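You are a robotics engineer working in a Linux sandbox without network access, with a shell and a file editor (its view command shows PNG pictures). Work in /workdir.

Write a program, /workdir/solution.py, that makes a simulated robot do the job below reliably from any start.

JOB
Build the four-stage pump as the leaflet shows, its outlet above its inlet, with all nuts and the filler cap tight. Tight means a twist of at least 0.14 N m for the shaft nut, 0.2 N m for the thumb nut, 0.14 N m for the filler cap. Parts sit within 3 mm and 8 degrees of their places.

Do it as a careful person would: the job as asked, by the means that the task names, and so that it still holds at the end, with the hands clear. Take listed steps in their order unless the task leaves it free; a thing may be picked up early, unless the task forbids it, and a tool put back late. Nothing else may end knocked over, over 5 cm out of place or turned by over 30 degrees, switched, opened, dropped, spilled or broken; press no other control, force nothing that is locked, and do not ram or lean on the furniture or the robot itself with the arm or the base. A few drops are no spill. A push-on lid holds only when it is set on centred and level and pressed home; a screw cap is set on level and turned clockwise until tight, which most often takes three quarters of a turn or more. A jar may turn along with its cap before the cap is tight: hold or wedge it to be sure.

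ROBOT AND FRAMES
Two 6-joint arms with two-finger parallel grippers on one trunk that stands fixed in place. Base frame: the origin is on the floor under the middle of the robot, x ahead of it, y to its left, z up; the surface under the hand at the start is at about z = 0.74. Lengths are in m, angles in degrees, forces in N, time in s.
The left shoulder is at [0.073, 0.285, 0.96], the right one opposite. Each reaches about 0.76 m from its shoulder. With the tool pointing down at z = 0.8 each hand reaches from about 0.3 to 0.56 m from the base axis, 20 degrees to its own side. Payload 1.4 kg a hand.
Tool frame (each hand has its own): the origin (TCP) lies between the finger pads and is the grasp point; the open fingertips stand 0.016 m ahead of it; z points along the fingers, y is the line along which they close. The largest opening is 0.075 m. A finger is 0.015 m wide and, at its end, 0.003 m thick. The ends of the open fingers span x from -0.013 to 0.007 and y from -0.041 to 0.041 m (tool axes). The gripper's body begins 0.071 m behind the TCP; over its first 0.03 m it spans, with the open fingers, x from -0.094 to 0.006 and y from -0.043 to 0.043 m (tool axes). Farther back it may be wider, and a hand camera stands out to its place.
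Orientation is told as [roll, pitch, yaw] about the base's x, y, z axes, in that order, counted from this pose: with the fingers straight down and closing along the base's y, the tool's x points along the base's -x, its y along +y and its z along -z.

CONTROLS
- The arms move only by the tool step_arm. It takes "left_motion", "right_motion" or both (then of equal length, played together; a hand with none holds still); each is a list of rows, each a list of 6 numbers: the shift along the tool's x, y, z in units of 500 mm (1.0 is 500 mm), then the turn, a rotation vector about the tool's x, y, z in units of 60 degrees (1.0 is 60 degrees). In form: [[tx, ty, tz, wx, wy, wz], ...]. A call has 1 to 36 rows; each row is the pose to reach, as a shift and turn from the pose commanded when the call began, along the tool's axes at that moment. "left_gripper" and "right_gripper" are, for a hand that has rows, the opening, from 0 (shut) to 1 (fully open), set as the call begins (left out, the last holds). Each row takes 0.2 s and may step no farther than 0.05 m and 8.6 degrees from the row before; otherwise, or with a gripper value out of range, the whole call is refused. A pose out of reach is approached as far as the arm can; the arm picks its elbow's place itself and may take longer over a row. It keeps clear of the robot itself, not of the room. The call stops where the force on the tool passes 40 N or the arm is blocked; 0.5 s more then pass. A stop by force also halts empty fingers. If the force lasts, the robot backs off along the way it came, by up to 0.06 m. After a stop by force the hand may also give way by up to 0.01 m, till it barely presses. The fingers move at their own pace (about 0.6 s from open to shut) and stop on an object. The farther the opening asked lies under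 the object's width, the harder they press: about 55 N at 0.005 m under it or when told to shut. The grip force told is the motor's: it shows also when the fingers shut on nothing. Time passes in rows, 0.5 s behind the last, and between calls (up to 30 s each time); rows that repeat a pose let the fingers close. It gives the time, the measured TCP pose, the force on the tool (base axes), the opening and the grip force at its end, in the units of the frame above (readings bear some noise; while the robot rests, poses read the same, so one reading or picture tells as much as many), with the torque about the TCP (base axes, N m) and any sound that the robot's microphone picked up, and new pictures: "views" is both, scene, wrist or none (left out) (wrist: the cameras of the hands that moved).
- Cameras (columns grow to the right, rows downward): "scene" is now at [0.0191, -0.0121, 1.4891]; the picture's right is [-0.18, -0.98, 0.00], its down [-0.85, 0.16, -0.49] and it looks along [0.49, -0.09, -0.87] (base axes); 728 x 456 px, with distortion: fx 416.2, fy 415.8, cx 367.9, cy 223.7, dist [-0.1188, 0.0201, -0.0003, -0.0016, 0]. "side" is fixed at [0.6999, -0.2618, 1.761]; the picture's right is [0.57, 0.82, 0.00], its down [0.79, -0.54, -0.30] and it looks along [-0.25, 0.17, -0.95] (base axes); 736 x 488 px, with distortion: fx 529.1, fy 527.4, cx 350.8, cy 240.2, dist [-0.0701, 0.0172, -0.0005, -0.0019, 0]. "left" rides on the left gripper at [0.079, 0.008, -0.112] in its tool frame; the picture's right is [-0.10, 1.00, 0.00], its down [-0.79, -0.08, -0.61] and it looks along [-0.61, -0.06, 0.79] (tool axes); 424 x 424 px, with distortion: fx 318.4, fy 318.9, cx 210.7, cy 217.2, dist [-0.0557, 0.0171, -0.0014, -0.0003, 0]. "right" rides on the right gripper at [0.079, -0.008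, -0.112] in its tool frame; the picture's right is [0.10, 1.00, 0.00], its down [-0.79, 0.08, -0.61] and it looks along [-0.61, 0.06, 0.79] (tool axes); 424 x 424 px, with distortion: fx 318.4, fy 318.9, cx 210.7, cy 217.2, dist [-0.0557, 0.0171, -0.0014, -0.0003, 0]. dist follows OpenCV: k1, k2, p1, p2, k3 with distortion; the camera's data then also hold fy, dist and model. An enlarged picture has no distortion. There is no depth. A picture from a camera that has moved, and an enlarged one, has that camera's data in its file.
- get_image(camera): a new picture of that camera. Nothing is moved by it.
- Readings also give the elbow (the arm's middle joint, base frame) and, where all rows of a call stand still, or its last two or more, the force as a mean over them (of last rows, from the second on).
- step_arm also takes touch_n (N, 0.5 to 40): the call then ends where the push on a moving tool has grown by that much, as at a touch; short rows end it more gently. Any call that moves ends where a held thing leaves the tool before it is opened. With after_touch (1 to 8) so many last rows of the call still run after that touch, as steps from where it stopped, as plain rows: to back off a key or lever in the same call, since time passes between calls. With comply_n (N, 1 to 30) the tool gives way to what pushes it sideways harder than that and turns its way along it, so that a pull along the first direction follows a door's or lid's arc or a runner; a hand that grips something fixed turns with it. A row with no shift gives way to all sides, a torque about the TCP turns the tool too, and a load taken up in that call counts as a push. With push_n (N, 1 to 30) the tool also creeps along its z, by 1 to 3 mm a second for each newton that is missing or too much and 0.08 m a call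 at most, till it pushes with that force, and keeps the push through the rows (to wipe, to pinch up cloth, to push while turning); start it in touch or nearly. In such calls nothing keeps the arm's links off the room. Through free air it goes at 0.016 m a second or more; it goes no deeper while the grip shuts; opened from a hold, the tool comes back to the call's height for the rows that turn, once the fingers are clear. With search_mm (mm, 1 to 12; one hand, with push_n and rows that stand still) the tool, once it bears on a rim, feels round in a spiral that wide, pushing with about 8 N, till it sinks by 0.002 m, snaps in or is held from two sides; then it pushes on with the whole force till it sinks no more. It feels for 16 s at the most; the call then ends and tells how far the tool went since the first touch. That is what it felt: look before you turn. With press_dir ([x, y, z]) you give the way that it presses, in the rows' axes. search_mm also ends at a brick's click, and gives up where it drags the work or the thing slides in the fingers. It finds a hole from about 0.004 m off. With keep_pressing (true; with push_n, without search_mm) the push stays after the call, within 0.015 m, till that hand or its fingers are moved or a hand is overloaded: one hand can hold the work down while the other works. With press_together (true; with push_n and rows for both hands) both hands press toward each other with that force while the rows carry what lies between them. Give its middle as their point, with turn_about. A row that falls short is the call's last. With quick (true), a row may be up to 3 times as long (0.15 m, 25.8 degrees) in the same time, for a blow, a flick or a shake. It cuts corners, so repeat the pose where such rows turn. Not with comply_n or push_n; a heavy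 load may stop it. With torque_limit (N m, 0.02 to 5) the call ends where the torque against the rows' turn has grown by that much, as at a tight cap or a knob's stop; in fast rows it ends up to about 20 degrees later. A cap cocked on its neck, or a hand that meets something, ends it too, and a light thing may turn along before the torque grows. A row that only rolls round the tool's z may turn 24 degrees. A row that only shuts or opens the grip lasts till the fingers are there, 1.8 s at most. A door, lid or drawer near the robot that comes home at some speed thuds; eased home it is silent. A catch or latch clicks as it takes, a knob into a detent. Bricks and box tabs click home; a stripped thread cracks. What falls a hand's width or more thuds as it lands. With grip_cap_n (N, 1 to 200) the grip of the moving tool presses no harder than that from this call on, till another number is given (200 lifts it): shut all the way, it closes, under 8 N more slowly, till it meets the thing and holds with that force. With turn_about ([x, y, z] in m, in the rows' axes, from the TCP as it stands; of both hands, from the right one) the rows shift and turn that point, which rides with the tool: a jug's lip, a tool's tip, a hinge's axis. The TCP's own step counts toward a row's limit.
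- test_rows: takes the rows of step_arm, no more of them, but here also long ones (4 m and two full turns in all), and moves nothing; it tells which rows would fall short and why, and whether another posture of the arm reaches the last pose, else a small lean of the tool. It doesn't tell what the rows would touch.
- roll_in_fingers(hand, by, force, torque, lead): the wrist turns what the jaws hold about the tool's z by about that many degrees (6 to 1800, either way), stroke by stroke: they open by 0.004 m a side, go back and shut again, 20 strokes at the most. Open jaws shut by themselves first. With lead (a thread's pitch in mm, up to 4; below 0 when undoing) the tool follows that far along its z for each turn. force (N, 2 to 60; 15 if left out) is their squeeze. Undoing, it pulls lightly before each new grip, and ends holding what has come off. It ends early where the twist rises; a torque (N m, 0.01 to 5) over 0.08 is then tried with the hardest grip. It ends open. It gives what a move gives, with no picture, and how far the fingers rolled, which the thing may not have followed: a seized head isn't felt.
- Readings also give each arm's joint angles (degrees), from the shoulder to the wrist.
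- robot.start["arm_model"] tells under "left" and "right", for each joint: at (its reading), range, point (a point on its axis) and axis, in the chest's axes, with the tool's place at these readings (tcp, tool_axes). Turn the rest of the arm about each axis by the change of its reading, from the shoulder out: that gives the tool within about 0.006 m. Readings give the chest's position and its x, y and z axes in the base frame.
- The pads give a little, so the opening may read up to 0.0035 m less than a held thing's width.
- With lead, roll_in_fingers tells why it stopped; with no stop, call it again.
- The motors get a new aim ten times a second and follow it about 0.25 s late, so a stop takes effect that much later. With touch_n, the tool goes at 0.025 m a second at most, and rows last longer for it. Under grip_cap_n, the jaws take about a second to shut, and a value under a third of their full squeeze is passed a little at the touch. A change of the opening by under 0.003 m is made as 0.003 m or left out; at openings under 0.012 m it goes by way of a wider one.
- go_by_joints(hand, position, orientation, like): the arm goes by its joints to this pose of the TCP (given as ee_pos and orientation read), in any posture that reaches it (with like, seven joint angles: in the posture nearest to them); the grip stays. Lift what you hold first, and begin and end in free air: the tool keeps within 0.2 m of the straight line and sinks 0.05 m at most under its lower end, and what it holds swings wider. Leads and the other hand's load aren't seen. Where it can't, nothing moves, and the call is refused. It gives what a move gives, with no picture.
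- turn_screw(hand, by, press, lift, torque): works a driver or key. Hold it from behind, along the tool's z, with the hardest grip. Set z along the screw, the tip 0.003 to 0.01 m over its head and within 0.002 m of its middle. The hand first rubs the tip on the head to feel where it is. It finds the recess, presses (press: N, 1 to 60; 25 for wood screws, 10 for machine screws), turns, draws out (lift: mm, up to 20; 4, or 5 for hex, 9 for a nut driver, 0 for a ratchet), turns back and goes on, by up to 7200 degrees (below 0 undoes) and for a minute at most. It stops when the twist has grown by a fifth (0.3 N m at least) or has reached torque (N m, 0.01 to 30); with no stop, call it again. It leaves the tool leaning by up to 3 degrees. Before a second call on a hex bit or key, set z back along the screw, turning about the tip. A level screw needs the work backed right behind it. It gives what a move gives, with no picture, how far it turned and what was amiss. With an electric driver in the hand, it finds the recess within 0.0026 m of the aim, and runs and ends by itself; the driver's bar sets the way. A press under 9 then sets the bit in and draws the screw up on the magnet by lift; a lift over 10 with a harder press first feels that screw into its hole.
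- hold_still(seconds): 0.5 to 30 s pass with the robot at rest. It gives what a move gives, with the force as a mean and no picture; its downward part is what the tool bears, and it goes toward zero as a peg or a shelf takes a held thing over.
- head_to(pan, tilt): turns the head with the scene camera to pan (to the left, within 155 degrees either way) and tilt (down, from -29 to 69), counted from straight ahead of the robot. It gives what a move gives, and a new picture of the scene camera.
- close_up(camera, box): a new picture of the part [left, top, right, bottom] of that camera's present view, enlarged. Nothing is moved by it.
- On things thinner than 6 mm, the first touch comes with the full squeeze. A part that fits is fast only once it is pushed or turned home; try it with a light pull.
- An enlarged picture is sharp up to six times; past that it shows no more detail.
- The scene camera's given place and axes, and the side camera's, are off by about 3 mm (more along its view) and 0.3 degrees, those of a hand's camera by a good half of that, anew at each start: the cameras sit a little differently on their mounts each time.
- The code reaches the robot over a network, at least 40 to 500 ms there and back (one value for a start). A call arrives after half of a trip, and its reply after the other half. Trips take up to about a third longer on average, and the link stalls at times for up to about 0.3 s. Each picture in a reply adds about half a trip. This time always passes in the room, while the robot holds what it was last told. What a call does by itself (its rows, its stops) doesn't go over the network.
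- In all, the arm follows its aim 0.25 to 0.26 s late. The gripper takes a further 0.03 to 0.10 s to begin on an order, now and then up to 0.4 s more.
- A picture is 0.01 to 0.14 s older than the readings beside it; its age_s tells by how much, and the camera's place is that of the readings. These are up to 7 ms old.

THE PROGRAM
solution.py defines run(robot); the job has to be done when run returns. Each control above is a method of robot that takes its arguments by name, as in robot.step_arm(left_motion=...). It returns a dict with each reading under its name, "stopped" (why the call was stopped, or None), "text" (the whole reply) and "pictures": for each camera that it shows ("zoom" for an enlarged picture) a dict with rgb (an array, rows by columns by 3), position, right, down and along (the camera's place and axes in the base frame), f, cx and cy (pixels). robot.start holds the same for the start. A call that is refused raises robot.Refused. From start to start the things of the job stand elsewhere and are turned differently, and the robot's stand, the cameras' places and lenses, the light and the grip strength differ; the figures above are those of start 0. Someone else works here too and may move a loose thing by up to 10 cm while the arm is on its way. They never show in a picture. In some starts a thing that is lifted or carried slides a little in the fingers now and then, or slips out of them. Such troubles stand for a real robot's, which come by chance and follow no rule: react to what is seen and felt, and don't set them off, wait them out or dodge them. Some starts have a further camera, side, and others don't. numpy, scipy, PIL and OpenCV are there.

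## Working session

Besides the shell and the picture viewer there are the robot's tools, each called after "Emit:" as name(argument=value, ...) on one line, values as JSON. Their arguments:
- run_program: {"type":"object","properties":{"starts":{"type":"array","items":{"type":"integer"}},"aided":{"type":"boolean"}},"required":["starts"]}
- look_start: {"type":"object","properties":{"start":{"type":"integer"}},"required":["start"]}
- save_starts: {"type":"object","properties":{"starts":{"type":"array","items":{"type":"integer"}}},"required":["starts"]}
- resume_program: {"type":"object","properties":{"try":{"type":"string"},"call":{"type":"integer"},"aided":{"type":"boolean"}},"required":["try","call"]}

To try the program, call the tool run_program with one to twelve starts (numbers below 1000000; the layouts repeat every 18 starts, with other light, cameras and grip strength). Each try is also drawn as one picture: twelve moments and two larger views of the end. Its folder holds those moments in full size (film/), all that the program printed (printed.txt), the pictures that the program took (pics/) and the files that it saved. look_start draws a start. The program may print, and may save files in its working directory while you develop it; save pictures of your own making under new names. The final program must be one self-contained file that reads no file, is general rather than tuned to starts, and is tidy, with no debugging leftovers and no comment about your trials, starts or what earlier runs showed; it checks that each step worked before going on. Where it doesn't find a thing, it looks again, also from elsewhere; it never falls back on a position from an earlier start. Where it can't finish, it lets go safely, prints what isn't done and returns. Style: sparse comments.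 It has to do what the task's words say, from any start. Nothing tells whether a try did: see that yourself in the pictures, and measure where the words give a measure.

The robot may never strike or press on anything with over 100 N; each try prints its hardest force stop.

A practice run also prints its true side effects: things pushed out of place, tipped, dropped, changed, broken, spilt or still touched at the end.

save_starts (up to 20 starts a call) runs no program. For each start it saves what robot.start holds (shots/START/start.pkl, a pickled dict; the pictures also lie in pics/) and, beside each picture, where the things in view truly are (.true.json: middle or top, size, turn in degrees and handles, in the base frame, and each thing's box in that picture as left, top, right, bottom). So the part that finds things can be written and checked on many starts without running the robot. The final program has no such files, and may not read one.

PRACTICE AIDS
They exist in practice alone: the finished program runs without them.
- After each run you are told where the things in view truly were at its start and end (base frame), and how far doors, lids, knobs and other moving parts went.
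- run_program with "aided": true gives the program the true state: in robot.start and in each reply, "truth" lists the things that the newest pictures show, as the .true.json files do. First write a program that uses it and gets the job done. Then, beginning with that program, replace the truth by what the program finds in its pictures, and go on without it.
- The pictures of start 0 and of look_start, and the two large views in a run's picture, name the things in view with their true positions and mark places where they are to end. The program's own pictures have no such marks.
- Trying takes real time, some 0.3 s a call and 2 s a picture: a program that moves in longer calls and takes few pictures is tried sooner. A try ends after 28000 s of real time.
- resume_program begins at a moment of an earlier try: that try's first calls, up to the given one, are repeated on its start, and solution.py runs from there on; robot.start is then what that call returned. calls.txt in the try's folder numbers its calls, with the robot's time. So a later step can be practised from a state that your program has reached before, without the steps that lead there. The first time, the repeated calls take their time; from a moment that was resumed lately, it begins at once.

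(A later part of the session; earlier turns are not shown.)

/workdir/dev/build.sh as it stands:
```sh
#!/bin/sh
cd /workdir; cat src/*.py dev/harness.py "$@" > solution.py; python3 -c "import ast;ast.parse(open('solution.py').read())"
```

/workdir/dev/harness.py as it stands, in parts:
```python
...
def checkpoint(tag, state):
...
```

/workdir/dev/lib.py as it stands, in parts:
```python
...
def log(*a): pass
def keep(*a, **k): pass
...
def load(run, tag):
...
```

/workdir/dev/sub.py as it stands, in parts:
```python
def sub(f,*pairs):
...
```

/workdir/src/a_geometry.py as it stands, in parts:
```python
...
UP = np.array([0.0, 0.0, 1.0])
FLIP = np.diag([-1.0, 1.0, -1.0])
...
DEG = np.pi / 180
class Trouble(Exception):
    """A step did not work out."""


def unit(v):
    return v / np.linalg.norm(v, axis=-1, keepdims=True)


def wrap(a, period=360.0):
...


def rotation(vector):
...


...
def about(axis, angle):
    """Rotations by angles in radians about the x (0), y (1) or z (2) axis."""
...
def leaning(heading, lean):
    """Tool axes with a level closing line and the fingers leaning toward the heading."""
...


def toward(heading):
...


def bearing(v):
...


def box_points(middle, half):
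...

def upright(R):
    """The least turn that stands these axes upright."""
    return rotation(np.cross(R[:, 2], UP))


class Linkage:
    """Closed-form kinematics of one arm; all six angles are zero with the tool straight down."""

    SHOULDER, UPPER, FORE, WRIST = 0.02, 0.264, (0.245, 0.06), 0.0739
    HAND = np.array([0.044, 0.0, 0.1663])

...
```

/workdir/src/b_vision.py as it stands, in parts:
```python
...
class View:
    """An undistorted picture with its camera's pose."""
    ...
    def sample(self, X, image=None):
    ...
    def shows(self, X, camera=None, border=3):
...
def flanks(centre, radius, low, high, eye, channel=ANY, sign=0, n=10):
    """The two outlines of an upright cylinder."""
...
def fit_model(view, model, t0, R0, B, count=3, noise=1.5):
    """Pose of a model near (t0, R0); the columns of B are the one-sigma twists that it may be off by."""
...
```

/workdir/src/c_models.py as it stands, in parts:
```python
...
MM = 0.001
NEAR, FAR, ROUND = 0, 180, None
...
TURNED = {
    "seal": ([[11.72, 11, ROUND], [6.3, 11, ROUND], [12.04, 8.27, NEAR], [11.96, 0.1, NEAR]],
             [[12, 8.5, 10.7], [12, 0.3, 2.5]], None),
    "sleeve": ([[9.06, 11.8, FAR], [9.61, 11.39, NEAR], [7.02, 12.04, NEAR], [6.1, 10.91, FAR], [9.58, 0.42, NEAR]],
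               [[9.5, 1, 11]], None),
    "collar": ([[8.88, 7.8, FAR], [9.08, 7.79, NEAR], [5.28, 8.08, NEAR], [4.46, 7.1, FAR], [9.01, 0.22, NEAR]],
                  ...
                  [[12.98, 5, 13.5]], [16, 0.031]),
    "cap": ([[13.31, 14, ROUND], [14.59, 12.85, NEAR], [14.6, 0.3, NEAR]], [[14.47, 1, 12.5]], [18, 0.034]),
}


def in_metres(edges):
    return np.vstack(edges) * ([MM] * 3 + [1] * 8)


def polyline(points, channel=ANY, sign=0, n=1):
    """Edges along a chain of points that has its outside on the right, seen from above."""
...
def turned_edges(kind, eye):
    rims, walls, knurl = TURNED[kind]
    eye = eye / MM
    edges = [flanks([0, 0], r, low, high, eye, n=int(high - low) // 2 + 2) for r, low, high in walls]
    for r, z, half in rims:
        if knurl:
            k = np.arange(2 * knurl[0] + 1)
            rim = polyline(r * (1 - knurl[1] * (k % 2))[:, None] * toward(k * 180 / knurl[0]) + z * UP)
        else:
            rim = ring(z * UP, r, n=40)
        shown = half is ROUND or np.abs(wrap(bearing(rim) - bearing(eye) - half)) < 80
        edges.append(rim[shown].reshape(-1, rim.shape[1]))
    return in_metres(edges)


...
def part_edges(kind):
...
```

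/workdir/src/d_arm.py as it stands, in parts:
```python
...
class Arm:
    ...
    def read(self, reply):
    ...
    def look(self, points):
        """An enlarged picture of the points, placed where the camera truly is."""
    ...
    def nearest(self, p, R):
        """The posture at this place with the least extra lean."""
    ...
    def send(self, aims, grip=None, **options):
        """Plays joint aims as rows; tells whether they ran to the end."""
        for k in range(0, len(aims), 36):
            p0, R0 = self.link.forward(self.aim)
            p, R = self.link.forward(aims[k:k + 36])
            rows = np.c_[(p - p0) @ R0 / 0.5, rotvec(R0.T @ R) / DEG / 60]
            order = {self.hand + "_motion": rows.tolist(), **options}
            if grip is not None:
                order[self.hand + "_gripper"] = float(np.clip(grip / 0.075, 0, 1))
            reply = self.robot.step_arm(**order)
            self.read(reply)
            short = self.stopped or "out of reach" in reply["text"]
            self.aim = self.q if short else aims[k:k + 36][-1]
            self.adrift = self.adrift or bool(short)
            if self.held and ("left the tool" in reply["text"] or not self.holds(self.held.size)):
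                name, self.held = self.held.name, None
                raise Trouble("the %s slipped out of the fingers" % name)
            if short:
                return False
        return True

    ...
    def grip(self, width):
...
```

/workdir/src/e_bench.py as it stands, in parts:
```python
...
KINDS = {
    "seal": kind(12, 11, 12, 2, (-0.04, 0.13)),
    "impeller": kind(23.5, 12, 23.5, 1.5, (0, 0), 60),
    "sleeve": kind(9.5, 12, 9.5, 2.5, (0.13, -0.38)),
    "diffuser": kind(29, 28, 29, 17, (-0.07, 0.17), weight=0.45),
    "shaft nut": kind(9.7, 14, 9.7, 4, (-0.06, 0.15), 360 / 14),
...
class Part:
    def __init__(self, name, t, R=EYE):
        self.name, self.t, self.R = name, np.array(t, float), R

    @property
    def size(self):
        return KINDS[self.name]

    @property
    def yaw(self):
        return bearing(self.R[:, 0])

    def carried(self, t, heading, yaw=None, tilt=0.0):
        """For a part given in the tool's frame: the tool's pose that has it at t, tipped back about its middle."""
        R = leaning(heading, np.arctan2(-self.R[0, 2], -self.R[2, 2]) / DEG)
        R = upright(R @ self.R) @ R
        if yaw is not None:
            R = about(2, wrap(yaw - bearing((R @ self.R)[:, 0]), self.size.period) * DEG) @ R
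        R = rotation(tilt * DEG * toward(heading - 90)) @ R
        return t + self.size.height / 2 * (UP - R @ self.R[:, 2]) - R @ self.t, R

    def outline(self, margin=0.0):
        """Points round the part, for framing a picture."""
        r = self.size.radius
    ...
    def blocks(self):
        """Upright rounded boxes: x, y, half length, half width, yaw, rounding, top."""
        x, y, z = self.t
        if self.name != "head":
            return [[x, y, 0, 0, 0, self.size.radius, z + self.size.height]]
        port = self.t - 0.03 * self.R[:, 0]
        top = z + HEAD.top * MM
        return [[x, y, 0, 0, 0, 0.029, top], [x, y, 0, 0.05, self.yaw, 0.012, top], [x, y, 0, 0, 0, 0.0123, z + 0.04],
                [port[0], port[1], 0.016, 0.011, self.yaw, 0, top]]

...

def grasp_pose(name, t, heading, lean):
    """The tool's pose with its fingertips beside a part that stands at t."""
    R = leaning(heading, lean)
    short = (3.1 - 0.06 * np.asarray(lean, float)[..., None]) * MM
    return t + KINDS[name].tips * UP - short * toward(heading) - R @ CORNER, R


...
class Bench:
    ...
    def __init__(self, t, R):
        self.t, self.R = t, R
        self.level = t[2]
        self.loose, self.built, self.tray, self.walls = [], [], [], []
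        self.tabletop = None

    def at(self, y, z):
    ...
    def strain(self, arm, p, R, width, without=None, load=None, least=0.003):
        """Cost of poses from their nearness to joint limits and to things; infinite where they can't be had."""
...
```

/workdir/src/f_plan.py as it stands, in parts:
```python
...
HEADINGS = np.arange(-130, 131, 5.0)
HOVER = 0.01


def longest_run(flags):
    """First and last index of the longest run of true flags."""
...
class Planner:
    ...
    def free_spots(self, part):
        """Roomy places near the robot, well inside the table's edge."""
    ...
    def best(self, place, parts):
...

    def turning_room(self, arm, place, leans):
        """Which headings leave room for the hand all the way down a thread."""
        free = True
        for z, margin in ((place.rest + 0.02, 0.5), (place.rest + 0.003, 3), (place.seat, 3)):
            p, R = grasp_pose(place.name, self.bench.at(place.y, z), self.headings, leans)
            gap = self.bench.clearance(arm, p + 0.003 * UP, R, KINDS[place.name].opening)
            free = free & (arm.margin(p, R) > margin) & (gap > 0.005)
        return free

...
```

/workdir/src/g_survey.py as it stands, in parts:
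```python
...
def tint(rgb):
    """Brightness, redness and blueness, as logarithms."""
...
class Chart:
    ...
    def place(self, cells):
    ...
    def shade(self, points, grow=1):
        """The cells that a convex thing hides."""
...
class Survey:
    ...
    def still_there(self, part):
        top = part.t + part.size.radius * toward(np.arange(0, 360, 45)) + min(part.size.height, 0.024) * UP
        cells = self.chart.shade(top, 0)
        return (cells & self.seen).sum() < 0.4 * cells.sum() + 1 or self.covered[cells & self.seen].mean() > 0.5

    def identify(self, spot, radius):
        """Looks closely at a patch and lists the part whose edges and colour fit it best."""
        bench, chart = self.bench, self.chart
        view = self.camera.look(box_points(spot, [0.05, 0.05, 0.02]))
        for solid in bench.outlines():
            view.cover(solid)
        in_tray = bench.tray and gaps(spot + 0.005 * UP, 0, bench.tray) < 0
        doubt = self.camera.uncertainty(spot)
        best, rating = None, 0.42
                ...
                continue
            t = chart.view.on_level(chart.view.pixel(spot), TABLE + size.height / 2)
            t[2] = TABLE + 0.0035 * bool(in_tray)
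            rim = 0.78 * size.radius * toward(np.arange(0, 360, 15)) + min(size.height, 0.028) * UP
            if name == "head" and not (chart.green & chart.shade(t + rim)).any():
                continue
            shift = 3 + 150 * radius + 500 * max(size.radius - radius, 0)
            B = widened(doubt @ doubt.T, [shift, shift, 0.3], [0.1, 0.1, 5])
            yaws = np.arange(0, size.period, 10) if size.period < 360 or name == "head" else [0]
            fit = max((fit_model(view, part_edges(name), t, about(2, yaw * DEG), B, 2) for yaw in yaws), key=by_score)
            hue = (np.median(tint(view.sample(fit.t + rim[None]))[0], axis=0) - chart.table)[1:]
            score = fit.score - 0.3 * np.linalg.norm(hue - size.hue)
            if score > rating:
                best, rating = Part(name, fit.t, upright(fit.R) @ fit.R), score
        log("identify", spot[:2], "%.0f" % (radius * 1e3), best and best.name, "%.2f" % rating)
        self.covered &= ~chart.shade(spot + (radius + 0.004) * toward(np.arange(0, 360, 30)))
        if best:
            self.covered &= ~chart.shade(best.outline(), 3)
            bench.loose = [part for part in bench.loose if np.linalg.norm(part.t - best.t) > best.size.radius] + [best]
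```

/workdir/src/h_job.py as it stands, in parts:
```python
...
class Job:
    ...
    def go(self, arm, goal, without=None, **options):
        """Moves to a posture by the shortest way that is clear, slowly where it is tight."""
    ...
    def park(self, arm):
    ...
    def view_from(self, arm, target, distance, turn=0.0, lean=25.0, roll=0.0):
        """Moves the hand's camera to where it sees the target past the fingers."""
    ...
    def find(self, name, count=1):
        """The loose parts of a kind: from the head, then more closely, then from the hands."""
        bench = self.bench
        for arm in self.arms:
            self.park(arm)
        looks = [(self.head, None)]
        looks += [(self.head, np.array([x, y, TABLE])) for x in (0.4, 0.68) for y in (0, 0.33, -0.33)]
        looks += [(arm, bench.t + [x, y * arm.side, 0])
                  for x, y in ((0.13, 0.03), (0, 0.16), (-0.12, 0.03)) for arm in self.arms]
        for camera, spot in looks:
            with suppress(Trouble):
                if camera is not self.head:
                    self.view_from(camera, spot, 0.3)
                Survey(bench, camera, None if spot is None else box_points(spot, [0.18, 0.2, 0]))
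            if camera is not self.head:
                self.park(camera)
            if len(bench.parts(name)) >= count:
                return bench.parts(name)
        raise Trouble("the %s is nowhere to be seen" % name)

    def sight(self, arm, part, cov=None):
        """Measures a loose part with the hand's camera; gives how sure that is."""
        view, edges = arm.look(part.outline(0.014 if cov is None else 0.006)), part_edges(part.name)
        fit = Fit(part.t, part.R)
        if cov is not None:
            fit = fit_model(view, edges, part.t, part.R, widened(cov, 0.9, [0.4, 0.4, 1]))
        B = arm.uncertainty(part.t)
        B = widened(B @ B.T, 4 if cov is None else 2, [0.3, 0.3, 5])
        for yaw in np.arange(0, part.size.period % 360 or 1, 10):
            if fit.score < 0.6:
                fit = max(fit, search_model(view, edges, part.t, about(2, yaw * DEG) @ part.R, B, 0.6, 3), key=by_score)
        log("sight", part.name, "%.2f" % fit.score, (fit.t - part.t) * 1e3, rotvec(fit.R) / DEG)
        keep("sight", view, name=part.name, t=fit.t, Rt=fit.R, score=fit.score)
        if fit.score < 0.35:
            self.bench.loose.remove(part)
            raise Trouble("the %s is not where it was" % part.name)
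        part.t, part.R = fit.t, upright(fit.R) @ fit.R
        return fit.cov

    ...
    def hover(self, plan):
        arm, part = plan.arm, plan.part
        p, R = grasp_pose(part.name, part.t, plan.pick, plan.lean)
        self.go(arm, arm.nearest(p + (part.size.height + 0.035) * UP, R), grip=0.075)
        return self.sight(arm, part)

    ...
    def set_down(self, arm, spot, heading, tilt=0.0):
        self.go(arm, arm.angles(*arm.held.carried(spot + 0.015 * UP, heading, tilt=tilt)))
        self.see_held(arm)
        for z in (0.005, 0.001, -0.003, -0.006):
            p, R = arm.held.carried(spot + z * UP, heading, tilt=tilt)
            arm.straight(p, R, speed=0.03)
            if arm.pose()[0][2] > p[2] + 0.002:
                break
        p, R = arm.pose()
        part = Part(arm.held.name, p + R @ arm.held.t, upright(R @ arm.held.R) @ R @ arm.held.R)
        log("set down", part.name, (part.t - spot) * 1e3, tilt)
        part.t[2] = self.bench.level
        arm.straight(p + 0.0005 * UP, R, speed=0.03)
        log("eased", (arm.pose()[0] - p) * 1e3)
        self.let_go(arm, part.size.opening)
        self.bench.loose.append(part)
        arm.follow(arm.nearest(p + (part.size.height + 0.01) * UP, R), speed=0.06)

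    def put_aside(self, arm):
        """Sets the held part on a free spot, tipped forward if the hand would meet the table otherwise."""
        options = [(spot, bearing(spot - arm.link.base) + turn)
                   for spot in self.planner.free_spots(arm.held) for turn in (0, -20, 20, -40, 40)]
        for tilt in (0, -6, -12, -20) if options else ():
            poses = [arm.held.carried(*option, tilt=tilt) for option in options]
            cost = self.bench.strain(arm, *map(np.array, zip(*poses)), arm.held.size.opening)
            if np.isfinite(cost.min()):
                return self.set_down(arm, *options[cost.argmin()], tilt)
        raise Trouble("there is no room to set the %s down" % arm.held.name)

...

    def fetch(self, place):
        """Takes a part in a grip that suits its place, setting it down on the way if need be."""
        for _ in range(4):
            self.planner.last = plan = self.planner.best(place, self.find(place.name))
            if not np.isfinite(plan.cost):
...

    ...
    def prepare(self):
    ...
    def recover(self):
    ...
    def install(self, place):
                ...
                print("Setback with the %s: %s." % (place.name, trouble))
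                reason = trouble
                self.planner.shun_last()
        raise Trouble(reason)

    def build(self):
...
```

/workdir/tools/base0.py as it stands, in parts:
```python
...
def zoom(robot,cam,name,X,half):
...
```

```bash
cd /workdir && cat > /tmp/t.py <<'E'
exec(open('/workdir/dev/lib.py').read())
job=load('050_start356','t6.0'); b=job.bench; arm=job.arms[0]
print(b.t, arm.link.base, arm.link.limits/DEG)
b.loose=[]
leans=np.arange(-50,66,5.)
print('     ',leans.astype(int))
for z in (0.007,0.014,0.029):
  for d in np.arange(0.26,0.56,0.04):
    m=arm.link.base*[1,1,0]+[d,0,b.level+z]
    R=leaning(0,leans); p=m-R@[0,0,0.013]
    print(z,'%.2f'%d,''.join('%5.1f'%c if np.isfinite(c) else '    -' for c in b.strain(arm,p,R,0.04)))
job=load('050_start356','t6.0')
for p in job.bench.loose: print(p.name,p.t)
E
python3 /tmp/t.py
```

```text
[0.5394 0.0048 0.74  ] [0.06   0.3001 0.9599] [[-172.9103  148.    ]
 [ -88.      117.9925]
 [ -88.       84.1492]
 [-178.      -10.7193]
 [ -87.2295   88.    ]
 [-118.      115.4839]]
      [-50 -45 -40 -35 -30 -25 -20 -15 -10  -5   0   5  10  15  20  25  30  35  40  45  50  55  60  65]
0.007 0.26     -    -  2.3  0.4  0.1  0.1  0.0  0.0  0.0  0.0  0.0  0.0  0.0  0.1  0.6  2.8    -    -    -    -    -    -    -    -
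0.007 0.30     -    -    -  1.5  0.3  0.1  0.1  0.1  0.0  0.0  0.0  0.0  0.0  0.0  0.0  0.0  0.0  0.0  0.1  0.3  1.3    -    -    -
0.007 0.34     -    -    -    -    -  0.4  0.2  0.1  0.1  0.1  0.0  0.0  0.0  0.0  0.0  0.0  0.0  0.0  0.0  0.0  0.5    -    -    -
0.007 0.38     -    -    -    -    -    -  0.8  0.3  0.2  0.1  0.1  0.0  0.0  0.0  0.0  0.0  0.0  0.0  0.0  0.0  0.5    -    -    -
0.007 0.42     -    -    -    -    -    -    -  2.1  0.6  0.3  0.2  0.1  0.1  0.0  0.0  0.0  0.0  0.0  0.0  0.0  0.5    -    -    -
0.007 0.46     -    -    -    -    -    -    -    -    -  1.4  0.6  0.3  0.2  0.1  0.1  0.0  0.0  0.0  0.0  0.0  0.5    -    -    -
0.007 0.50     -    -    -    -    -    -    -    -    -    -    -  1.2  0.5  0.3  0.1  0.1  0.1  0.0  0.0  0.1  0.5    -    -    -
0.007 0.54     -    -    -    -    -    -    -    -    -    -    -    -  3.6  0.9  0.4  0.2  0.1  0.1  0.1  0.1  0.5    -    -    -
0.014 0.26     -    -  1.2  0.2  0.1  0.1  0.0  0.0  0.0  0.0  0.0  0.0  0.0  0.1  0.6  2.8    -    -    -    -    -    -    -    -
0.014 0.30     -    -    -  1.7  0.3  0.1  0.1  0.1  0.0  0.0  0.0  0.0  0.0  0.0  0.0  0.0  0.0  0.0  0.1  0.3  1.0    -    -    -
0.014 0.34     -    -    -    -    -  0.5  0.2  0.1  0.1  0.1  0.0  0.0  0.0  0.0  0.0  0.0  0.0  0.0  0.0  0.0  0.2  2.0    -    -
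0.014 0.38     -    -    -    -    -    -  1.0  0.3  0.2  0.1  0.1  0.1  0.0  0.0  0.0  0.0  0.0  0.0  0.0  0.0  0.1  1.9    -    -
0.014 0.42     -    -    -    -    -    -    -  2.5  0.7  0.3  0.2  0.1  0.1  0.0  0.0  0.0  0.0  0.0  0.0  0.0  0.1  1.9    -    -
0.014 0.46     -    -    -    -    -    -    -    -    -  1.5  0.6  0.3  0.2  0.1  0.1  0.0  0.0  0.0  0.0  0.0  0.1  1.9    -    -
0.014 0.50     -    -    -    -    -    -    -    -    -    -    -  1.2  0.5  0.3  0.1  0.1  0.1  0.0  0.0  0.0  0.1  1.9    -    -
0.014 0.54     -    -    -    -    -    -    -    -    -    -    -    -  3.9  1.0  0.4  0.2  0.1  0.1  0.1  0.0  0.1  1.9    -    -
0.029 0.26     -    -  1.3  0.2  0.1  0.1  0.0  0.0  0.0  0.0  0.0  0.0  0.0  0.1  0.6  2.8    -    -    -    -    -    -    -    -
0.029 0.30     -    -    -    -  0.4  0.1  0.1  0.1  0.0  0.0  0.0  0.0  0.0  0.0  0.0  0.0  0.0  0.0  0.1  0.3  1.0    -    -    -
0.029 0.34     -    -    -    -    -  0.7  0.2  0.1  0.1  0.1  0.0  0.0  0.0  0.0  0.0  0.0  0.0  0.0  0.0  0.0  0.1  0.2  2.1    -
0.029 0.38     -    -    -    -    -    -  1.4  0.4  0.2  0.1  0.1  0.1  0.0  0.0  0.0  0.0  0.0  0.0  0.0  0.0  0.0  0.1  1.5    -
0.029 0.42     -    -    -    -    -    -    -    -  0.7  0.3  0.2  0.1  0.1  0.0  0.0  0.0  0.0  0.0  0.0  0.0  0.0  0.1  1.5    -
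0.029 0.46     -    -    -    -    -    -    -    -    -  1.6  0.6  0.3  0.2  0.1  0.1  0.0  0.0  0.0  0.0  0.0  0.0  0.1  1.5    -
0.029 0.50     -    -    -    -    -    -    -    -    -    -    -  1.3  0.5  0.3  0.2  0.1  0.1  0.0  0.0  0.0  0.0  0.1  1.5    -
0.029 0.54     -    -    -    -    -    -    -    -    -    -    -    -  4.8  1.1  0.5  0.2  0.1  0.1  0.1  0.0  0.0  0.1  1.5    -
head [0.3807 0.147  0.7402]
diffuser [0.5998 0.287  0.7401]
diffuser [0.7325 0.3279 0.7401]
impeller [ 0.7247 -0.227   0.74  ]
impeller [ 0.7448 -0.3358  0.74  ]
thumb nut [ 0.395  -0.2741  0.74  ]
thumb nut [ 0.4006 -0.327   0.74  ]
cap [ 0.4061 -0.3801  0.74  ]
sleeve [ 0.4448 -0.215   0.74  ]
collar [ 0.3839 -0.1678  0.74  ]
collar [ 0.3894 -0.221   0.74  ]
shaft nut [ 0.4614 -0.3743  0.74  ]
```

```bash
cd /workdir && cat > /tmp/t.py <<'E'
exec(open('/workdir/dev/lib.py').read())
job=load('050_start356','t6.0'); b=job.bench; arm=job.arms[0]
b.loose=[]; b.t=b.t+[0,-1,0]
leans=np.arange(-50,66,5.)
print('         ',''.join('%5d'%l for l in leans))
for z in (0.014,):
  for d in (0.3,0.35,0.4,0.45):
   for h in (-90,-70,-50,-30,0,30,50,70,90):
    m=arm.link.base*[1,1,0]+[d,0,b.level+z]
    R=leaning(h,leans); p=m-R@[0,0,0.013]
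    print('%.2f %4d'%(d,h),''.join('%5.1f'%c if np.isfinite(c) else '    -' for c in b.strain(arm,p,R,0.04)))
E
python3 /tmp/t.py
```

```text
            -50  -45  -40  -35  -30  -25  -20  -15  -10   -5    0    5   10   15   20   25   30   35   40   45   50   55   60   65
0.30  -90     -    -  0.5  0.1  0.0  0.0  0.0  0.0  0.0  0.0  0.0  0.0  0.0  0.0  0.0  0.0  0.0  0.1  0.2  1.0    -    -    -    -
0.30  -70     -    -  0.5  0.1  0.1  0.0  0.0  0.0  0.0  0.0  0.0  0.0  0.0  0.0  0.0  0.0  0.0  0.0  0.0  0.0  0.1  1.9    -    -
0.30  -50     -    -  0.8  0.2  0.1  0.1  0.0  0.0  0.0  0.0  0.0  0.0  0.0  0.0  0.0  0.0  0.0  0.0  0.0  0.0  0.1  1.9    -    -
0.30  -30     -    -    -  0.6  0.2  0.1  0.1  0.0  0.0  0.0  0.0  0.0  0.0  0.0  0.0  0.0  0.0  0.0  0.0  0.0  0.2  2.1    -    -
0.30    0     -    -    -  1.7  0.3  0.1  0.1  0.1  0.0  0.0  0.0  0.0  0.0  0.0  0.0  0.0  0.0  0.0  0.1  0.3  1.0    -    -    -
0.30   30     -    -  2.3  0.4  0.1  0.1  0.1  0.0  0.0  0.0  0.0  0.0  0.0  0.0  0.0  0.0  0.0  0.0  0.0  0.0  0.2  2.0    -    -
0.30   50     -    -  0.6  0.2  0.1  0.1  0.0  0.0  0.0  0.0  0.0  0.0  0.0  0.0  0.0  0.0  0.0  0.0  0.0  0.0  0.1  1.9    -    -
0.30   70     -    -  0.5  0.1  0.0  0.0  0.0  0.0  0.0  0.0  0.0  0.0  0.0  0.0  0.0  0.0  0.0  0.0  0.0  0.0  0.1  1.9    -    -
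0.30   90     -    -  0.4  0.1  0.0  0.0  0.0  0.0  0.0  0.0  0.0  0.0  0.0  0.0  0.0  0.0  0.1  0.2  0.7    -    -    -    -    -
0.35  -90     -    -  0.5  0.1  0.1  0.0  0.0  0.0  0.0  0.0  0.0  0.0  0.0  0.0  0.0  0.0  0.0  0.0  0.1  0.4  2.0    -    -    -
0.35  -70     -    -  0.6  0.2  0.1  0.1  0.1  0.1  0.0  0.0  0.0  0.0  0.0  0.0  0.0  0.0  0.0  0.0  0.0  0.0  0.1  1.9    -    -
0.35  -50     -    -    -  1.3  0.3  0.2  0.1  0.1  0.1  0.0  0.0  0.0  0.0  0.0  0.0  0.0  0.0  0.0  0.0  0.0  0.1  1.9    -    -
0.35  -30     -    -    -    -  2.4  0.4  0.2  0.1  0.1  0.1  0.0  0.0  0.0  0.0  0.0  0.0  0.0  0.0  0.0  0.0  0.1  1.9    -    -
0.35    0     -    -    -    -    -  0.9  0.3  0.2  0.1  0.1  0.0  0.0  0.0  0.0  0.0  0.0  0.0  0.0  0.0  0.0  0.1  1.9    -    -
0.35   30     -    -    -    -  1.2  0.3  0.2  0.1  0.1  0.1  0.0  0.0  0.0  0.0  0.0  0.0  0.0  0.0  0.0  0.0  0.1  1.9    -    -
0.35   50     -    -    -  0.5  0.2  0.1  0.1  0.1  0.1  0.0  0.0  0.0  0.0  0.0  0.0  0.0  0.0  0.0  0.0  0.0  0.1  1.9    -    -
0.35   70     -    -  0.6  0.2  0.1  0.1  0.1  0.0  0.0  0.0  0.0  0.0  0.0  0.0  0.0  0.0  0.0  0.0  0.0  0.0  0.1  1.9    -    -
0.35   90     -    -  0.5  0.1  0.0  0.0  0.0  0.0  0.0  0.0  0.0  0.0  0.0  0.0  0.0  0.0  0.0  0.1  0.3  1.1    -    -    -    -
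0.40  -90     -    -  0.6  0.2  0.1  0.1  0.1  0.1  0.1  0.1  0.1  0.1  0.1  0.1  0.1  0.1  0.1  0.1  0.1  0.2  0.9    -    -    -
0.40  -70     -    -  3.1  0.7  0.4  0.3  0.2  0.1  0.1  0.1  0.1  0.1  0.1  0.0  0.0  0.0  0.0  0.0  0.0  0.0  0.1  1.9    -    -
0.40  -50     -    -    -    -    -  1.2  0.5  0.3  0.2  0.1  0.1  0.1  0.1  0.0  0.0  0.0  0.0  0.0  0.0  0.0  0.1  1.9    -    -
0.40  -30     -    -    -    -    -    -  1.6  0.5  0.3  0.2  0.1  0.1  0.1  0.0  0.0  0.0  0.0  0.0  0.0  0.0  0.1  1.9    -    -
0.40    0     -    -    -    -    -    -    -  0.7  0.3  0.2  0.1  0.1  0.0  0.0  0.0  0.0  0.0  0.0  0.0  0.0  0.1  1.9    -    -
0.40   30     -    -    -    -    -    -  0.9  0.4  0.2  0.2  0.1  0.1  0.0  0.0  0.0  0.0  0.0  0.0  0.0  0.0  0.1  1.9    -    -
0.40   50     -    -    -    -  2.6  0.6  0.3  0.2  0.2  0.1  0.1  0.1  0.0  0.0  0.0  0.0  0.0  0.0  0.0  0.0  0.1  1.9    -    -
0.40   70     -    -  1.1  0.4  0.3  0.2  0.1  0.1  0.1  0.1  0.1  0.1  0.0  0.0  0.0  0.0  0.0  0.0  0.0  0.0  0.1  1.9    -    -
0.40   90     -    -  0.5  0.1  0.1  0.1  0.1  0.1  0.0  0.0  0.0  0.0  0.0  0.0  0.0  0.1  0.1  0.1  0.2  0.5  2.0    -    -    -
0.45  -90     -    -  1.0  0.5  0.3  0.3  0.2  0.2  0.2  0.2  0.2  0.2  0.1  0.1  0.2  0.2  0.2  0.2  0.2  0.3  0.7  3.8    -    -
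0.45  -70     -    -    -    -    -  1.5  0.8  0.6  0.4  0.3  0.2  0.2  0.1  0.1  0.1  0.1  0.1  0.1  0.1  0.1  0.2  1.9    -    -
0.45  -50     -    -    -    -    -    -    -  2.0  0.9  0.5  0.3  0.2  0.1  0.1  0.1  0.1  0.0  0.0  0.0  0.0  0.1  1.9    -    -
0.45  -30     -    -    -    -    -    -    -    -  1.9  0.8  0.4  0.2  0.1  0.1  0.1  0.0  0.0  0.0  0.0  0.0  0.1  1.9    -    -
0.45    0     -    -    -    -    -    -    -    -  3.7  0.9  0.4  0.2  0.1  0.1  0.1  0.0  0.0  0.0  0.0  0.0  0.1  1.9    -    -
0.45   30     -    -    -    -    -    -    -    -  1.4  0.6  0.3  0.2  0.1  0.1  0.1  0.0  0.0  0.0  0.0  0.0  0.1  1.9    -    -
0.45   50     -    -    -    -    -    -    -  1.2  0.6  0.4  0.2  0.2  0.1  0.1  0.1  0.1  0.0  0.0  0.0  0.0  0.1  1.9    -    -
0.45   70     -    -    -    -  1.4  0.8  0.5  0.4  0.3  0.2  0.2  0.1  0.1  0.1  0.1  0.1  0.1  0.1  0.1  0.1  0.2  1.9    -    -
0.45   90     -    -  0.7  0.3  0.2  0.2  0.2  0.1  0.1  0.1  0.1  0.1  0.1  0.1  0.1  0.1  0.2  0.2  0.2  0.4  1.1    -    -    -
```

```bash
cd /workdir/runs/050_start356 && sed -n 237,262p log.txt | cut -c1-150; ls pics | awk -F_ '$1>=306' | sort -n | grep png | head -30 | tr '\n' ' '; python3 - <<'E'
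import glob,json,os,numpy as np,cv2
exec(open('/workdir/dev/lib.py').read())
P=sorted(glob.glob('pics/*zoom.json'),key=lambda p:int(os.path.basename(p).split('_')[0]))
out=[]
for p in P:
    n=int(os.path.basename(p).split('_')[0])
    if n<400: continue
    d=json.load(open(p)); d['rgb']=cv2.imread(p[:-4]+'png')[:,:,::-1]; v=View(d)
    t=np.array([.424,.212,.754])
    if v.shows(t[None],border=60)[0]: out.append((v.f[0]/np.linalg.norm(v.p-t),p,v.p))
out.sort(key=lambda o:-o[0]); print([(round(o[0]),o[1],o[2].round(2)) for o in out[:8]])
E
```

```text
 306   398 TROUBLE the diffuser slipped out of the fingers
 306   398 CHECKPOINT t6.0 306
 307   399 go left spare 22.6 47.57838925719261
 312   403 identify [0.43 0.22] 40 None 0.42
 313   403 identify [0.86 0.53] 9 None 0.42
 313   403 go left spare 2.0 21.284049057364463
 315   408 pump 0.65 [-0.71 -0.65  0.38] [-0.03  0.16 -0.04]
 316   408 on post diffuser 0.16 [-1.7  -1.67 79.33] [ 0.78 -1.    0.12]
 317   408 pump 0.67 [-0.57 -0.73  0.38] [-0.08  0.06 -0.03]
 318   408 on post diffuser 0.19 [ -0.22  -0.42 152.29] [ 1.31 -0.48  0.11]
 318   408 go left spare 2.0 21.510045655965804
 320   414 pump 0.66 [-0.47  0.04  0.82] [-0.01  0.1   0.07]
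 321   414 on post diffuser 0.19 [-0.   -0.45 76.81] [ 0.01 -0.08  0.22]
 322   414 pump 0.72 [-0.52  0.03  0.73] [-0.04  0.01  0.01]
 323   414 on post diffuser 0.24 [  0.12   1.06 147.89] [-1.14 -0.5   0.14]
 323   414 go left spare 10.3 35.281811568737034
 326   421 identify [0.43 0.22] 40 None 0.42
 327   421 identify [0.86 0.53] 12 None 0.42
 327   421 go left spare 22.4 47.43084540963173
 329   426 sight diffuser 0.75 [-0.38 -3.14  0.25] [ 0.25  0.33 -0.05]
 329   426 plan diffuser left {'cost': 5.272, 'lean': 57.5, 'pick': -29.846, 'place': 0.154, 'lowest': 0.077}
 330   427 go left spare 2.0 9.882418840160737
 332   429 sight diffuser 0.75 [-0.2   0.38 -0.5 ] [ 0.29  0.52 -0.12]
 340   442 gripped diffuser width 56.0 [ 0.28  0.15 -0.36]
 341   443 go left spare 0.4 11.496382266283035
 343   448 held diffuser 0.64 [-0.82 -0.08 -0.55] [ 0.09 -2.46 -0.13]
311_zoom.png 312_zoom.png 315_zoom.png 316_zoom.png 326_zoom.png 327_zoom.png 330_zoom.png 331_zoom.png 333_zoom.png 336_zoom.png 350_zoom.png 351_zoom.png 352_zoom.png 354_zoom.png 355_zoom.png 356_zoom.png 357_zoom.png 359_zoom.png 360_zoom.png 361_zoom.png 362_zoom.png 365_zoom.png 366_zoom.png 367_zoom.png 369_zoom.png 372_zoom.png 384_zoom.png 385_zoom.png 388_zoom.png 389_zoom.png [(3008, 'pics/1249_zoom.json', array([ 0.25, -0.16,  0.95])), (3005, 'pics/1325_zoom.json', array([ 0.25, -0.16,  0.95])), (2992, 'pics/1008_zoom.json', array([ 0.25, -0.16,  0.95])), (2984, 'pics/933_zoom.json', array([ 0.25, -0.16,  0.95])), (2974, 'pics/1080_zoom.json', array([ 0.25, -0.16,  0.95])), (2919, 'pics/1158_zoom.json', array([ 0.25, -0.16,  0.95])), (2907, 'pics/934_zoom.json', array([ 0.25, -0.16,  0.95])), (2900, 'pics/1081_zoom.json', array([ 0.25, -0.16,  0.95]))]
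```

```bash
cd /workdir && cat dev/sub.py && python3 - <<'E'
exec(open('/workdir/dev/sub.py').read())
sub('a_geometry.py',
('''    """A step did not work out."""
''','''    """A step did not work out."""


class Lost(Trouble):
    """A part is out of the hand or out of sight, and may have toppled."""
'''),
('''    return rotation(np.cross(R[:, 2], UP))
''','''    return rotation(np.cross(R[:, 2], UP))


def at_rest(R):
    """The nearest axes that stand upright, stand upside down or lie level."""
    axis = R[:, 2]
    return rotation(np.cross(axis, unit(axis * (UP if abs(axis[2]) > 0.5 else 1 - UP)))) @ R
'''))
sub('c_models.py',
('''[[14.47, 1, 12.5]], [18, 0.034]),
}
''','''[[14.47, 1, 12.5]], [18, 0.034]),
}
# The rims that show from below, where they differ from those above.
UNDERSIDES = {
    "diffuser": [[29, 0, ROUND], [24, 0, ROUND], [29.07, 23.62, NEAR]],
    "thumb nut": [[9, 0, ROUND], [4.6, 0, ROUND], [13.1, 4.25, ROUND], [13.1, 13.7, NEAR]],
    "cap": [[14.6, 0, ROUND], [9, 0, ROUND], [14.59, 12.85, NEAR]],
}
'''),
('''    eye = eye / MM
    edges = [flanks([0, 0], r, low, high''','''    eye = eye / MM
    if eye[2] < 0:
        rims = UNDERSIDES.get(kind) or [[r, rims[0][1] - z, half] for r, z, half in rims]
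    edges = [flanks([0, 0], r, low, high'''))
sub('d_arm.py',('raise Trouble("the %s slipped out','raise Lost("the %s slipped out'))
sub('e_bench.py',
('''    def carried(self''','''    @property
    def middle(self):
        return self.t + self.size.height / 2 * self.R[:, 2]

    @property
    def toppled(self):
        return self.R[2, 2] < 0.5

    def grasp(self, heading, lean):
        return pinch_pose(self.middle, heading, lean) if self.toppled else grasp_pose(self.name, self.t, heading, lean)

    def carried(self'''),
('''return t + self.size.height / 2 * (UP - R @ self.R[:, 2]) - R @ self.t, R''','''return laid(self.size, t, R @ self.R) - R @ self.t, R'''),
('''        x, y, z = self.t
        if self.name != "head":
            return [[x, y, 0, 0, 0, self.size.radius, z + self.size.height]]
''','''        if self.name != "head":
            x, y, z = self.middle
            return [[x, y, 0, 0, 0, self.size.radius, z + rise(self.size, self.R)]]
        x, y, z = self.t
'''),
('''def grasp_pose(name''','''def rise(size, R):
    """Height of a resting part's middle."""
    return size.height / 2 if abs(R[2, 2]) > 0.5 else size.radius


def laid(size, spot, R):
    """Where a part's foot is when the part rests over a spot with these axes."""
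    return spot + rise(size, R) * UP - size.height / 2 * R[:, 2]


def pinch_pose(middle, heading, lean):
    """The tool's pose with the ends of its fingers at a part's middle, about which the part can then be tipped."""
    R = leaning(heading, lean)
    return middle - 0.013 * R[..., 2], R


def grasp_pose(name'''),
('''        self.tabletop = None
''','''        self.tabletop, self.lost = None, set()
'''))
sub('f_plan.py',
('''HOVER = 0.01
''','''HOVER = 0.01
# Leans at which a toppled part may be taken and set down again.
TIPPING = np.array([[-35, 50], [50, -35], [0, 0], [25, 25], [50, 50]])
'''),
('''    def turning_room(self''','''    def righting(self, part, arms):
        """The best way to give a toppled part a quarter turn toward upright, or to take it where there is room to."""
        axis, opening, plans = part.R[:, 2], part.size.opening, []
        spots, around = np.reshape(self.free_spots(part), (-1, 1, 3)), np.arange(-90, 91, 15)
        for arm in arms:
            there = bearing(spots - arm.link.base) + around
            poses = [pinch_pose(spots + part.size.height / 2 * UP, there, lean) for lean in TIPPING[0]]
            room = sum(self.bench.strain(arm, *pose, opening, part) for pose in poses) + (around / 90) ** 2
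            here = bearing(part.t - arm.link.base) + around if axis[2] < -0.5 else bearing(axis) + np.array([0, 180])
            tilts = wrap(np.arctan2(-toward(here) @ axis, axis[2]) / DEG + np.diff(TIPPING))
            cost = self.bench.strain(arm, *part.grasp(here, TIPPING[:, :1]), opening, part) + np.abs(tilts) / 5
            cost += (wrap(here - bearing(part.t - arm.link.base)) / 90) ** 2
            (i, j), (k, n) = (np.unravel_index(table.argmin(), table.shape) for table in (cost, room))
            plans.append(SimpleNamespace(cost=cost[i, j] + room[k, n], arm=arm, part=part, lean=TIPPING[i, 0],
                                         pick=here[j], place=there[k, n], spot=spots[k, 0], tilt=tilts[i, j]))
        plan = min(plans, key=by_cost)
        if not np.isfinite(plan.cost):
            raise Trouble("there is no room to right the %s" % part.name)
        return plan

    def turning_room(self'''))
sub('g_survey.py',
('''        top = part.t + part.size.radius * toward(np.arange(0, 360, 45)) + min(part.size.height, 0.024) * UP
        cells = self.chart.shade(top, 0)
''','''        top = part.size.radius * toward(np.arange(0, 360, 45)) + min(part.size.height, 0.024) * UP
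        cells = self.chart.shade(part.t + top @ part.R.T, 0)
'''),
('''    def identify(self, spot, radius):''','''    def attitudes(self, name):
        """The ways in which a part may lie; one that was lost may also be upside down or on its side."""
        period = KINDS[name].period
        upward = about(2, np.arange(0, period if period < 360 or name == "head" else 1, 10) * DEG)
        if name not in self.bench.lost or name not in TURNED:
            return upward
        sideways = about(2, np.arange(0, 360, 15) * DEG) @ about(1, 90 * DEG)
        return np.vstack([upward, sideways] + [upward @ FLIP] * (name in UNDERSIDES))

    def identify(self, spot, radius):'''),
('''            yaws = np.arange(0, size.period, 10) if size.period < 360 or name == "head" else [0]
            fit = max((fit_model(view, part_edges(name), t, about(2, yaw * DEG), B, 2) for yaw in yaws), key=by_score)
            hue = (np.median(tint(view.sample(fit.t + rim[None]))[0], axis=0) - chart.table)[1:]
''','''            fits = [fit_model(view, part_edges(name), laid(size, t, R), R, B, 2) for R in self.attitudes(name)]
            fit = max(fits, key=by_score)
            hue = (np.median(tint(view.sample(fit.t + rim[None] @ fit.R.T))[0], axis=0) - chart.table)[1:]
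'''),
('''Part(name, fit.t, upright(fit.R) @ fit.R), score''','''Part(name, fit.t, at_rest(fit.R)), score'''),
('''        log("identify", spot[:2], "%.0f" % (radius * 1e3), best and best.name, "%.2f" % rating)
''','''        log("identify", spot[:2], "%.0f" % (radius * 1e3), best and best.name, "%.2f" % rating, best and best.R[:, 2])
        keep("identify", view, name=best and best.name, t=best and best.t, Rt=best and best.R, score=rating, spot=spot, radius=radius, table=chart.table)
'''),
('''            bench.loose = [part for part in bench.loose if np.linalg.norm(part.t - best.t) > best.size.radius] + [best]
''','''            others = [part for part in bench.loose if np.linalg.norm(part.middle - best.middle) > best.size.radius]
            bench.loose = others + [best]
'''))
sub('h_job.py',
('raise Trouble("the %s is nowhere to be seen"','raise Lost("the %s is nowhere to be seen"'),
('''about(2, yaw * DEG) @ part.R, B, 0.6, 3)''','''part.R @ about(2, yaw * DEG), B, 0.6, 3)'''),
('''part.t, part.R = fit.t, upright(fit.R) @ fit.R''','''part.t, part.R = fit.t, at_rest(fit.R)'''),
('''        p, R = grasp_pose(part.name, part.t, plan.pick, plan.lean)
        self.go(arm, arm.nearest(p + (part.size.height + 0.035)''','''        p, R = part.grasp(plan.pick, plan.lean)
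        self.go(arm, arm.nearest(p + (part.size.height + 0.035)'''),
('''        p, R = grasp_pose(part.name, part.t, plan.pick, plan.lean)
        arm.grip(size.opening)''','''        p, R = part.grasp(plan.pick, plan.lean)
        arm.grip(size.opening)'''),
('''        p, R = grasp_pose(part.name, part.t, plan.pick, plan.lean)
        arm.settle''','''        p, R = part.grasp(plan.pick, plan.lean)
        arm.settle'''),
('''p + R @ arm.held.t, upright(R @ arm.held.R) @ R @ arm.held.R)''','''p + R @ arm.held.t, at_rest(R @ arm.held.R))'''),
('''        part.t[2] = self.bench.level
''','''        part.t[2] = laid(part.size, spot, part.R)[2]
'''),
('''        for tilt in (0, -6, -12, -20) if options else ():
''','''        tilts = (0, -6, -12, -20) + (90, -90, 180) * (arm.held.name in self.bench.lost)
        for tilt in tilts if options else ():
'''),
('''    def fetch(self, place):''','''    def standing(self, name):
        """The upright loose parts of a kind; if there is none, a toppled one is righted by quarter turns."""
        for _ in range(6):
            parts = self.find(name)
            if not all(part.toppled for part in parts):
                return [part for part in parts if not part.toppled]
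            plan = self.planner.righting(parts[0], self.arms)
            cov = self.hover(plan)
            plan = self.planner.righting(plan.part, [plan.arm])
            log("righting", plan.arm.hand, plan.part.R[:, 2], plan.lean, plan.pick, plan.place, plan.spot, plan.tilt, plan.cost)
            self.pick(plan, cov)
            self.set_down(plan.arm, plan.spot, plan.place, plan.tilt)
            self.park(plan.arm)
            self.bench.loose.pop()
        raise Trouble("the %s does not stay upright" % name)

    def fetch(self, place):'''),
('''self.planner.best(place, self.find(place.name))''','''self.planner.best(place, self.standing(place.name))'''),
('''                reason = trouble
''','''                reason = trouble
                if isinstance(trouble, Lost):
                    self.bench.lost.add(place.name)
'''))
E
grep -n "upright(" src/*.py
```

```text
def sub(f,*pairs):
    s=open('/workdir/src/'+f).read()
    for a,b in pairs:
        assert s.count(a)==1,(f,a,s.count(a))
        s=s.replace(a,b)
    open('/workdir/src/'+f,'w').write(s)
src/a_geometry.py:73:def upright(R):
src/e_bench.py:53:        R = upright(R @ self.R) @ R
```

```bash
cd /workdir && python3 - <<'E'
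exec(open('/workdir/dev/sub.py').read())
sub('h_job.py',
('''    def standing(self, name):''','''    def quarter_turn(self, part):
        """Tips a toppled part toward upright and forgets it, so that how it lies is judged anew."""
        plan = self.planner.righting(part, self.arms)
        cov = self.hover(plan)
        plan = self.planner.righting(part, [plan.arm])
        log("righting", plan.arm.hand, plan.part.R[:, 2], plan.lean, plan.pick, plan.place, plan.spot, plan.tilt, plan.cost)
        self.pick(plan, cov)
        self.set_down(plan.arm, plan.spot, plan.place, plan.tilt)
        self.park(plan.arm)
        self.bench.loose.pop()

    def standing(self, name):'''),
('''            plan = self.planner.righting(parts[0], self.arms)
            cov = self.hover(plan)
            plan = self.planner.righting(plan.part, [plan.arm])
            log("righting", plan.arm.hand, plan.part.R[:, 2], plan.lean, plan.pick, plan.place, plan.spot, plan.tilt, plan.cost)
            self.pick(plan, cov)
            self.set_down(plan.arm, plan.spot, plan.place, plan.tilt)
            self.park(plan.arm)
            self.bench.loose.pop()
''','''            self.quarter_turn(parts[0])
'''),
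('''if there is none, a toppled one is righted by quarter turns."""''','''if there is none, a toppled one is righted."""'''))
E
cat > dev/topple.py <<'E'
def topple_plan(job, part, arms):
    fake = Part(part.name, part.t + part.size.height * part.R[:, 2], part.R @ FLIP)
    job.bench.loose.remove(part); job.bench.loose.append(fake)
    try: plan = job.planner.righting(fake, arms)
    finally: job.bench.loose.remove(fake); job.bench.loose.append(part)
    plan.part, plan.tilt = part, wrap(plan.tilt + 180)
    return plan
def topple(job, part):
    part.grasp = lambda heading, lean: pinch_pose(part.middle, heading, lean)
    try:
        plan = topple_plan(job, part, job.arms); cov = job.hover(plan); plan = topple_plan(job, part, [plan.arm])
        log("toppling", part.name, plan.arm.hand, part.R[:, 2], plan.lean, plan.pick, plan.place, plan.spot, plan.tilt, plan.cost)
        job.pick(plan, cov)
    finally: del part.grasp
    job.set_down(plan.arm, plan.spot, plan.place, plan.tilt)
    part = job.bench.loose[-1]
    for turn, lean, d in ((0, 15, .17), (30, 45, .16)):
        with suppress(Trouble):
            job.view_from(plan.arm, part.middle, d, turn, lean)
            view = plan.arm.look(part.outline(0.012)); keep('under', view, name=part.name, t=part.t, Rt=part.R, score=0)
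    job.park(plan.arm)
    keep('under', job.head.look(box_points(part.middle, [0.05, 0.05, 0.02])), name=part.name, t=part.t, Rt=part.R, score=0)
    return part
E
cat > /tmp/m.py <<'E'
def main(robot):
    job = Job(robot); job.prepare(); checkpoint('ready', job)
    for name in ('diffuser', 'cap', 'thumb nut'):
        try:
            part = min(job.find(name), key=lambda p: p.t[0])
            for _ in range(3):
                part = topple(job, part)
                if part.R[2, 2] < -0.5: break
        except job.mishaps as e:
            log('TROUBLE', traceback.format_exc()); job.bench.lost.add(name); job.recover()
        checkpoint(name, job)
E
dev/build.sh dev/topple.py /tmp/m.py; cat > /tmp/t.py <<'E'
exec(open('/workdir/dev/lib.py').read()); exec(open('/workdir/dev/topple.py').read())
job=load('050_start356','t6.0'); job.bench.lost=set()
for name in ('diffuser','cap','thumb nut'):
    part=job.bench.parts(name)[0]; t0=time.time()
    p=topple_plan(job,part,job.arms); print(name,p.arm.hand,{k:v for k,v in vars(p).items() if k not in('arm','part')},time.time()-t0)
E
python3 /tmp/t.py
```

```text
diffuser left {'cost': np.float64(19.696729127946146), 'lean': np.int64(50), 'pick': np.float64(-1.3887942050976756), 'place': np.float64(44.98090140753622), 'spot': array([0.36, 0.3 , 0.74]), 'tilt': np.float64(-84.99999999991093)} 0.03982806205749512
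cap right {'cost': np.float64(23.418469152168853), 'lean': np.int64(50), 'pick': np.float64(1.955756577215677), 'place': np.float64(-36.351839123272896), 'spot': array([ 0.36, -0.06,  0.74]), 'tilt': np.float64(-84.99999999999454)} 0.0411984920501709
thumb nut left {'cost': np.float64(21.49999916594138), 'lean': np.int64(50), 'pick': np.float64(-44.73792507522506), 'place': np.float64(50.691683015900566), 'spot': array([0.36, 0.33, 0.74]), 'tilt': np.float64(-85.00000000000296)} 0.04283547401428223
```

Emit:
run_program(starts=[420])

```text
start 420: the program ran to its end; ended at 348 s after 218 calls; force stops 0; side effects: none; picture: runs/052_start420/film.png
truly, at the start (base frame, m): shaft seal middle [0.435, -0.132, 0.749], turned -94.0 degrees; impeller middle [0.609, -0.064, 0.746], turned -83.0 degrees; shaft sleeve middle [0.431, -0.185, 0.75], turned -94.0 degrees; diffuser middle [0.51, 0.296, 0.754], turned -83.0 degrees; impeller middle [0.543, -0.275, 0.746], turned -43.0 degrees; shaft sleeve middle [0.427, -0.238, 0.75], turned -94.0 degrees; diffuser middle [0.361, 0.143, 0.754], turned 180.0 degrees; impeller middle [0.613, 0.022, 0.746], turned 146.0 degrees; shaft sleeve middle [0.423, -0.291, 0.75], turned -94.0 degrees; diffuser middle [0.46, 0.211, 0.754], turned -164.0 degrees; impeller middle [0.565, 0.18, 0.746], turned -17.0 degrees; diffuser middle [0.639, 0.326, 0.754], turned -36.0 degrees; outlet head middle [0.364, 0.354, 0.76], turned -153.0 degrees; rod collar middle [0.381, -0.128, 0.748], turned -94.0 degrees; rod collar middle [0.377, -0.181, 0.748], turned -94.0 degrees; shaft nut middle [0.419, -0.344, 0.751], turned -94.0 degrees
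truly, at the end (base frame, m): shaft seal middle [0.435, -0.132, 0.749], turned -94.0 degrees; impeller middle [0.609, -0.064, 0.746], turned -83.0 degrees; shaft sleeve middle [0.431, -0.185, 0.75], turned -94.0 degrees; diffuser middle [0.51, 0.296, 0.754], turned -83.0 degrees; impeller middle [0.543, -0.275, 0.746], turned -43.0 degrees; shaft sleeve middle [0.427, -0.238, 0.75], turned -94.0 degrees; diffuser middle [0.359, 0.119, 0.754], turned -118.0 degrees; impeller middle [0.613, 0.022, 0.746], turned 146.0 degrees; shaft sleeve middle [0.423, -0.291, 0.75], turned -94.0 degrees; diffuser middle [0.46, 0.211, 0.754], turned -164.0 degrees; impeller middle [0.565, 0.18, 0.746], turned -17.0 degrees; diffuser middle [0.639, 0.326, 0.754], turned -36.0 degrees; outlet head middle [0.364, 0.354, 0.76], turned -153.0 degrees; rod collar middle [0.381, -0.128, 0.748], turned -94.0 degrees; rod collar middle [0.377, -0.181, 0.748], turned -94.0 degrees; shaft nut middle [0.419, -0.344, 0.751], turned -94.0 degrees

calls 218 clock 348 real 175 cpu 15
```

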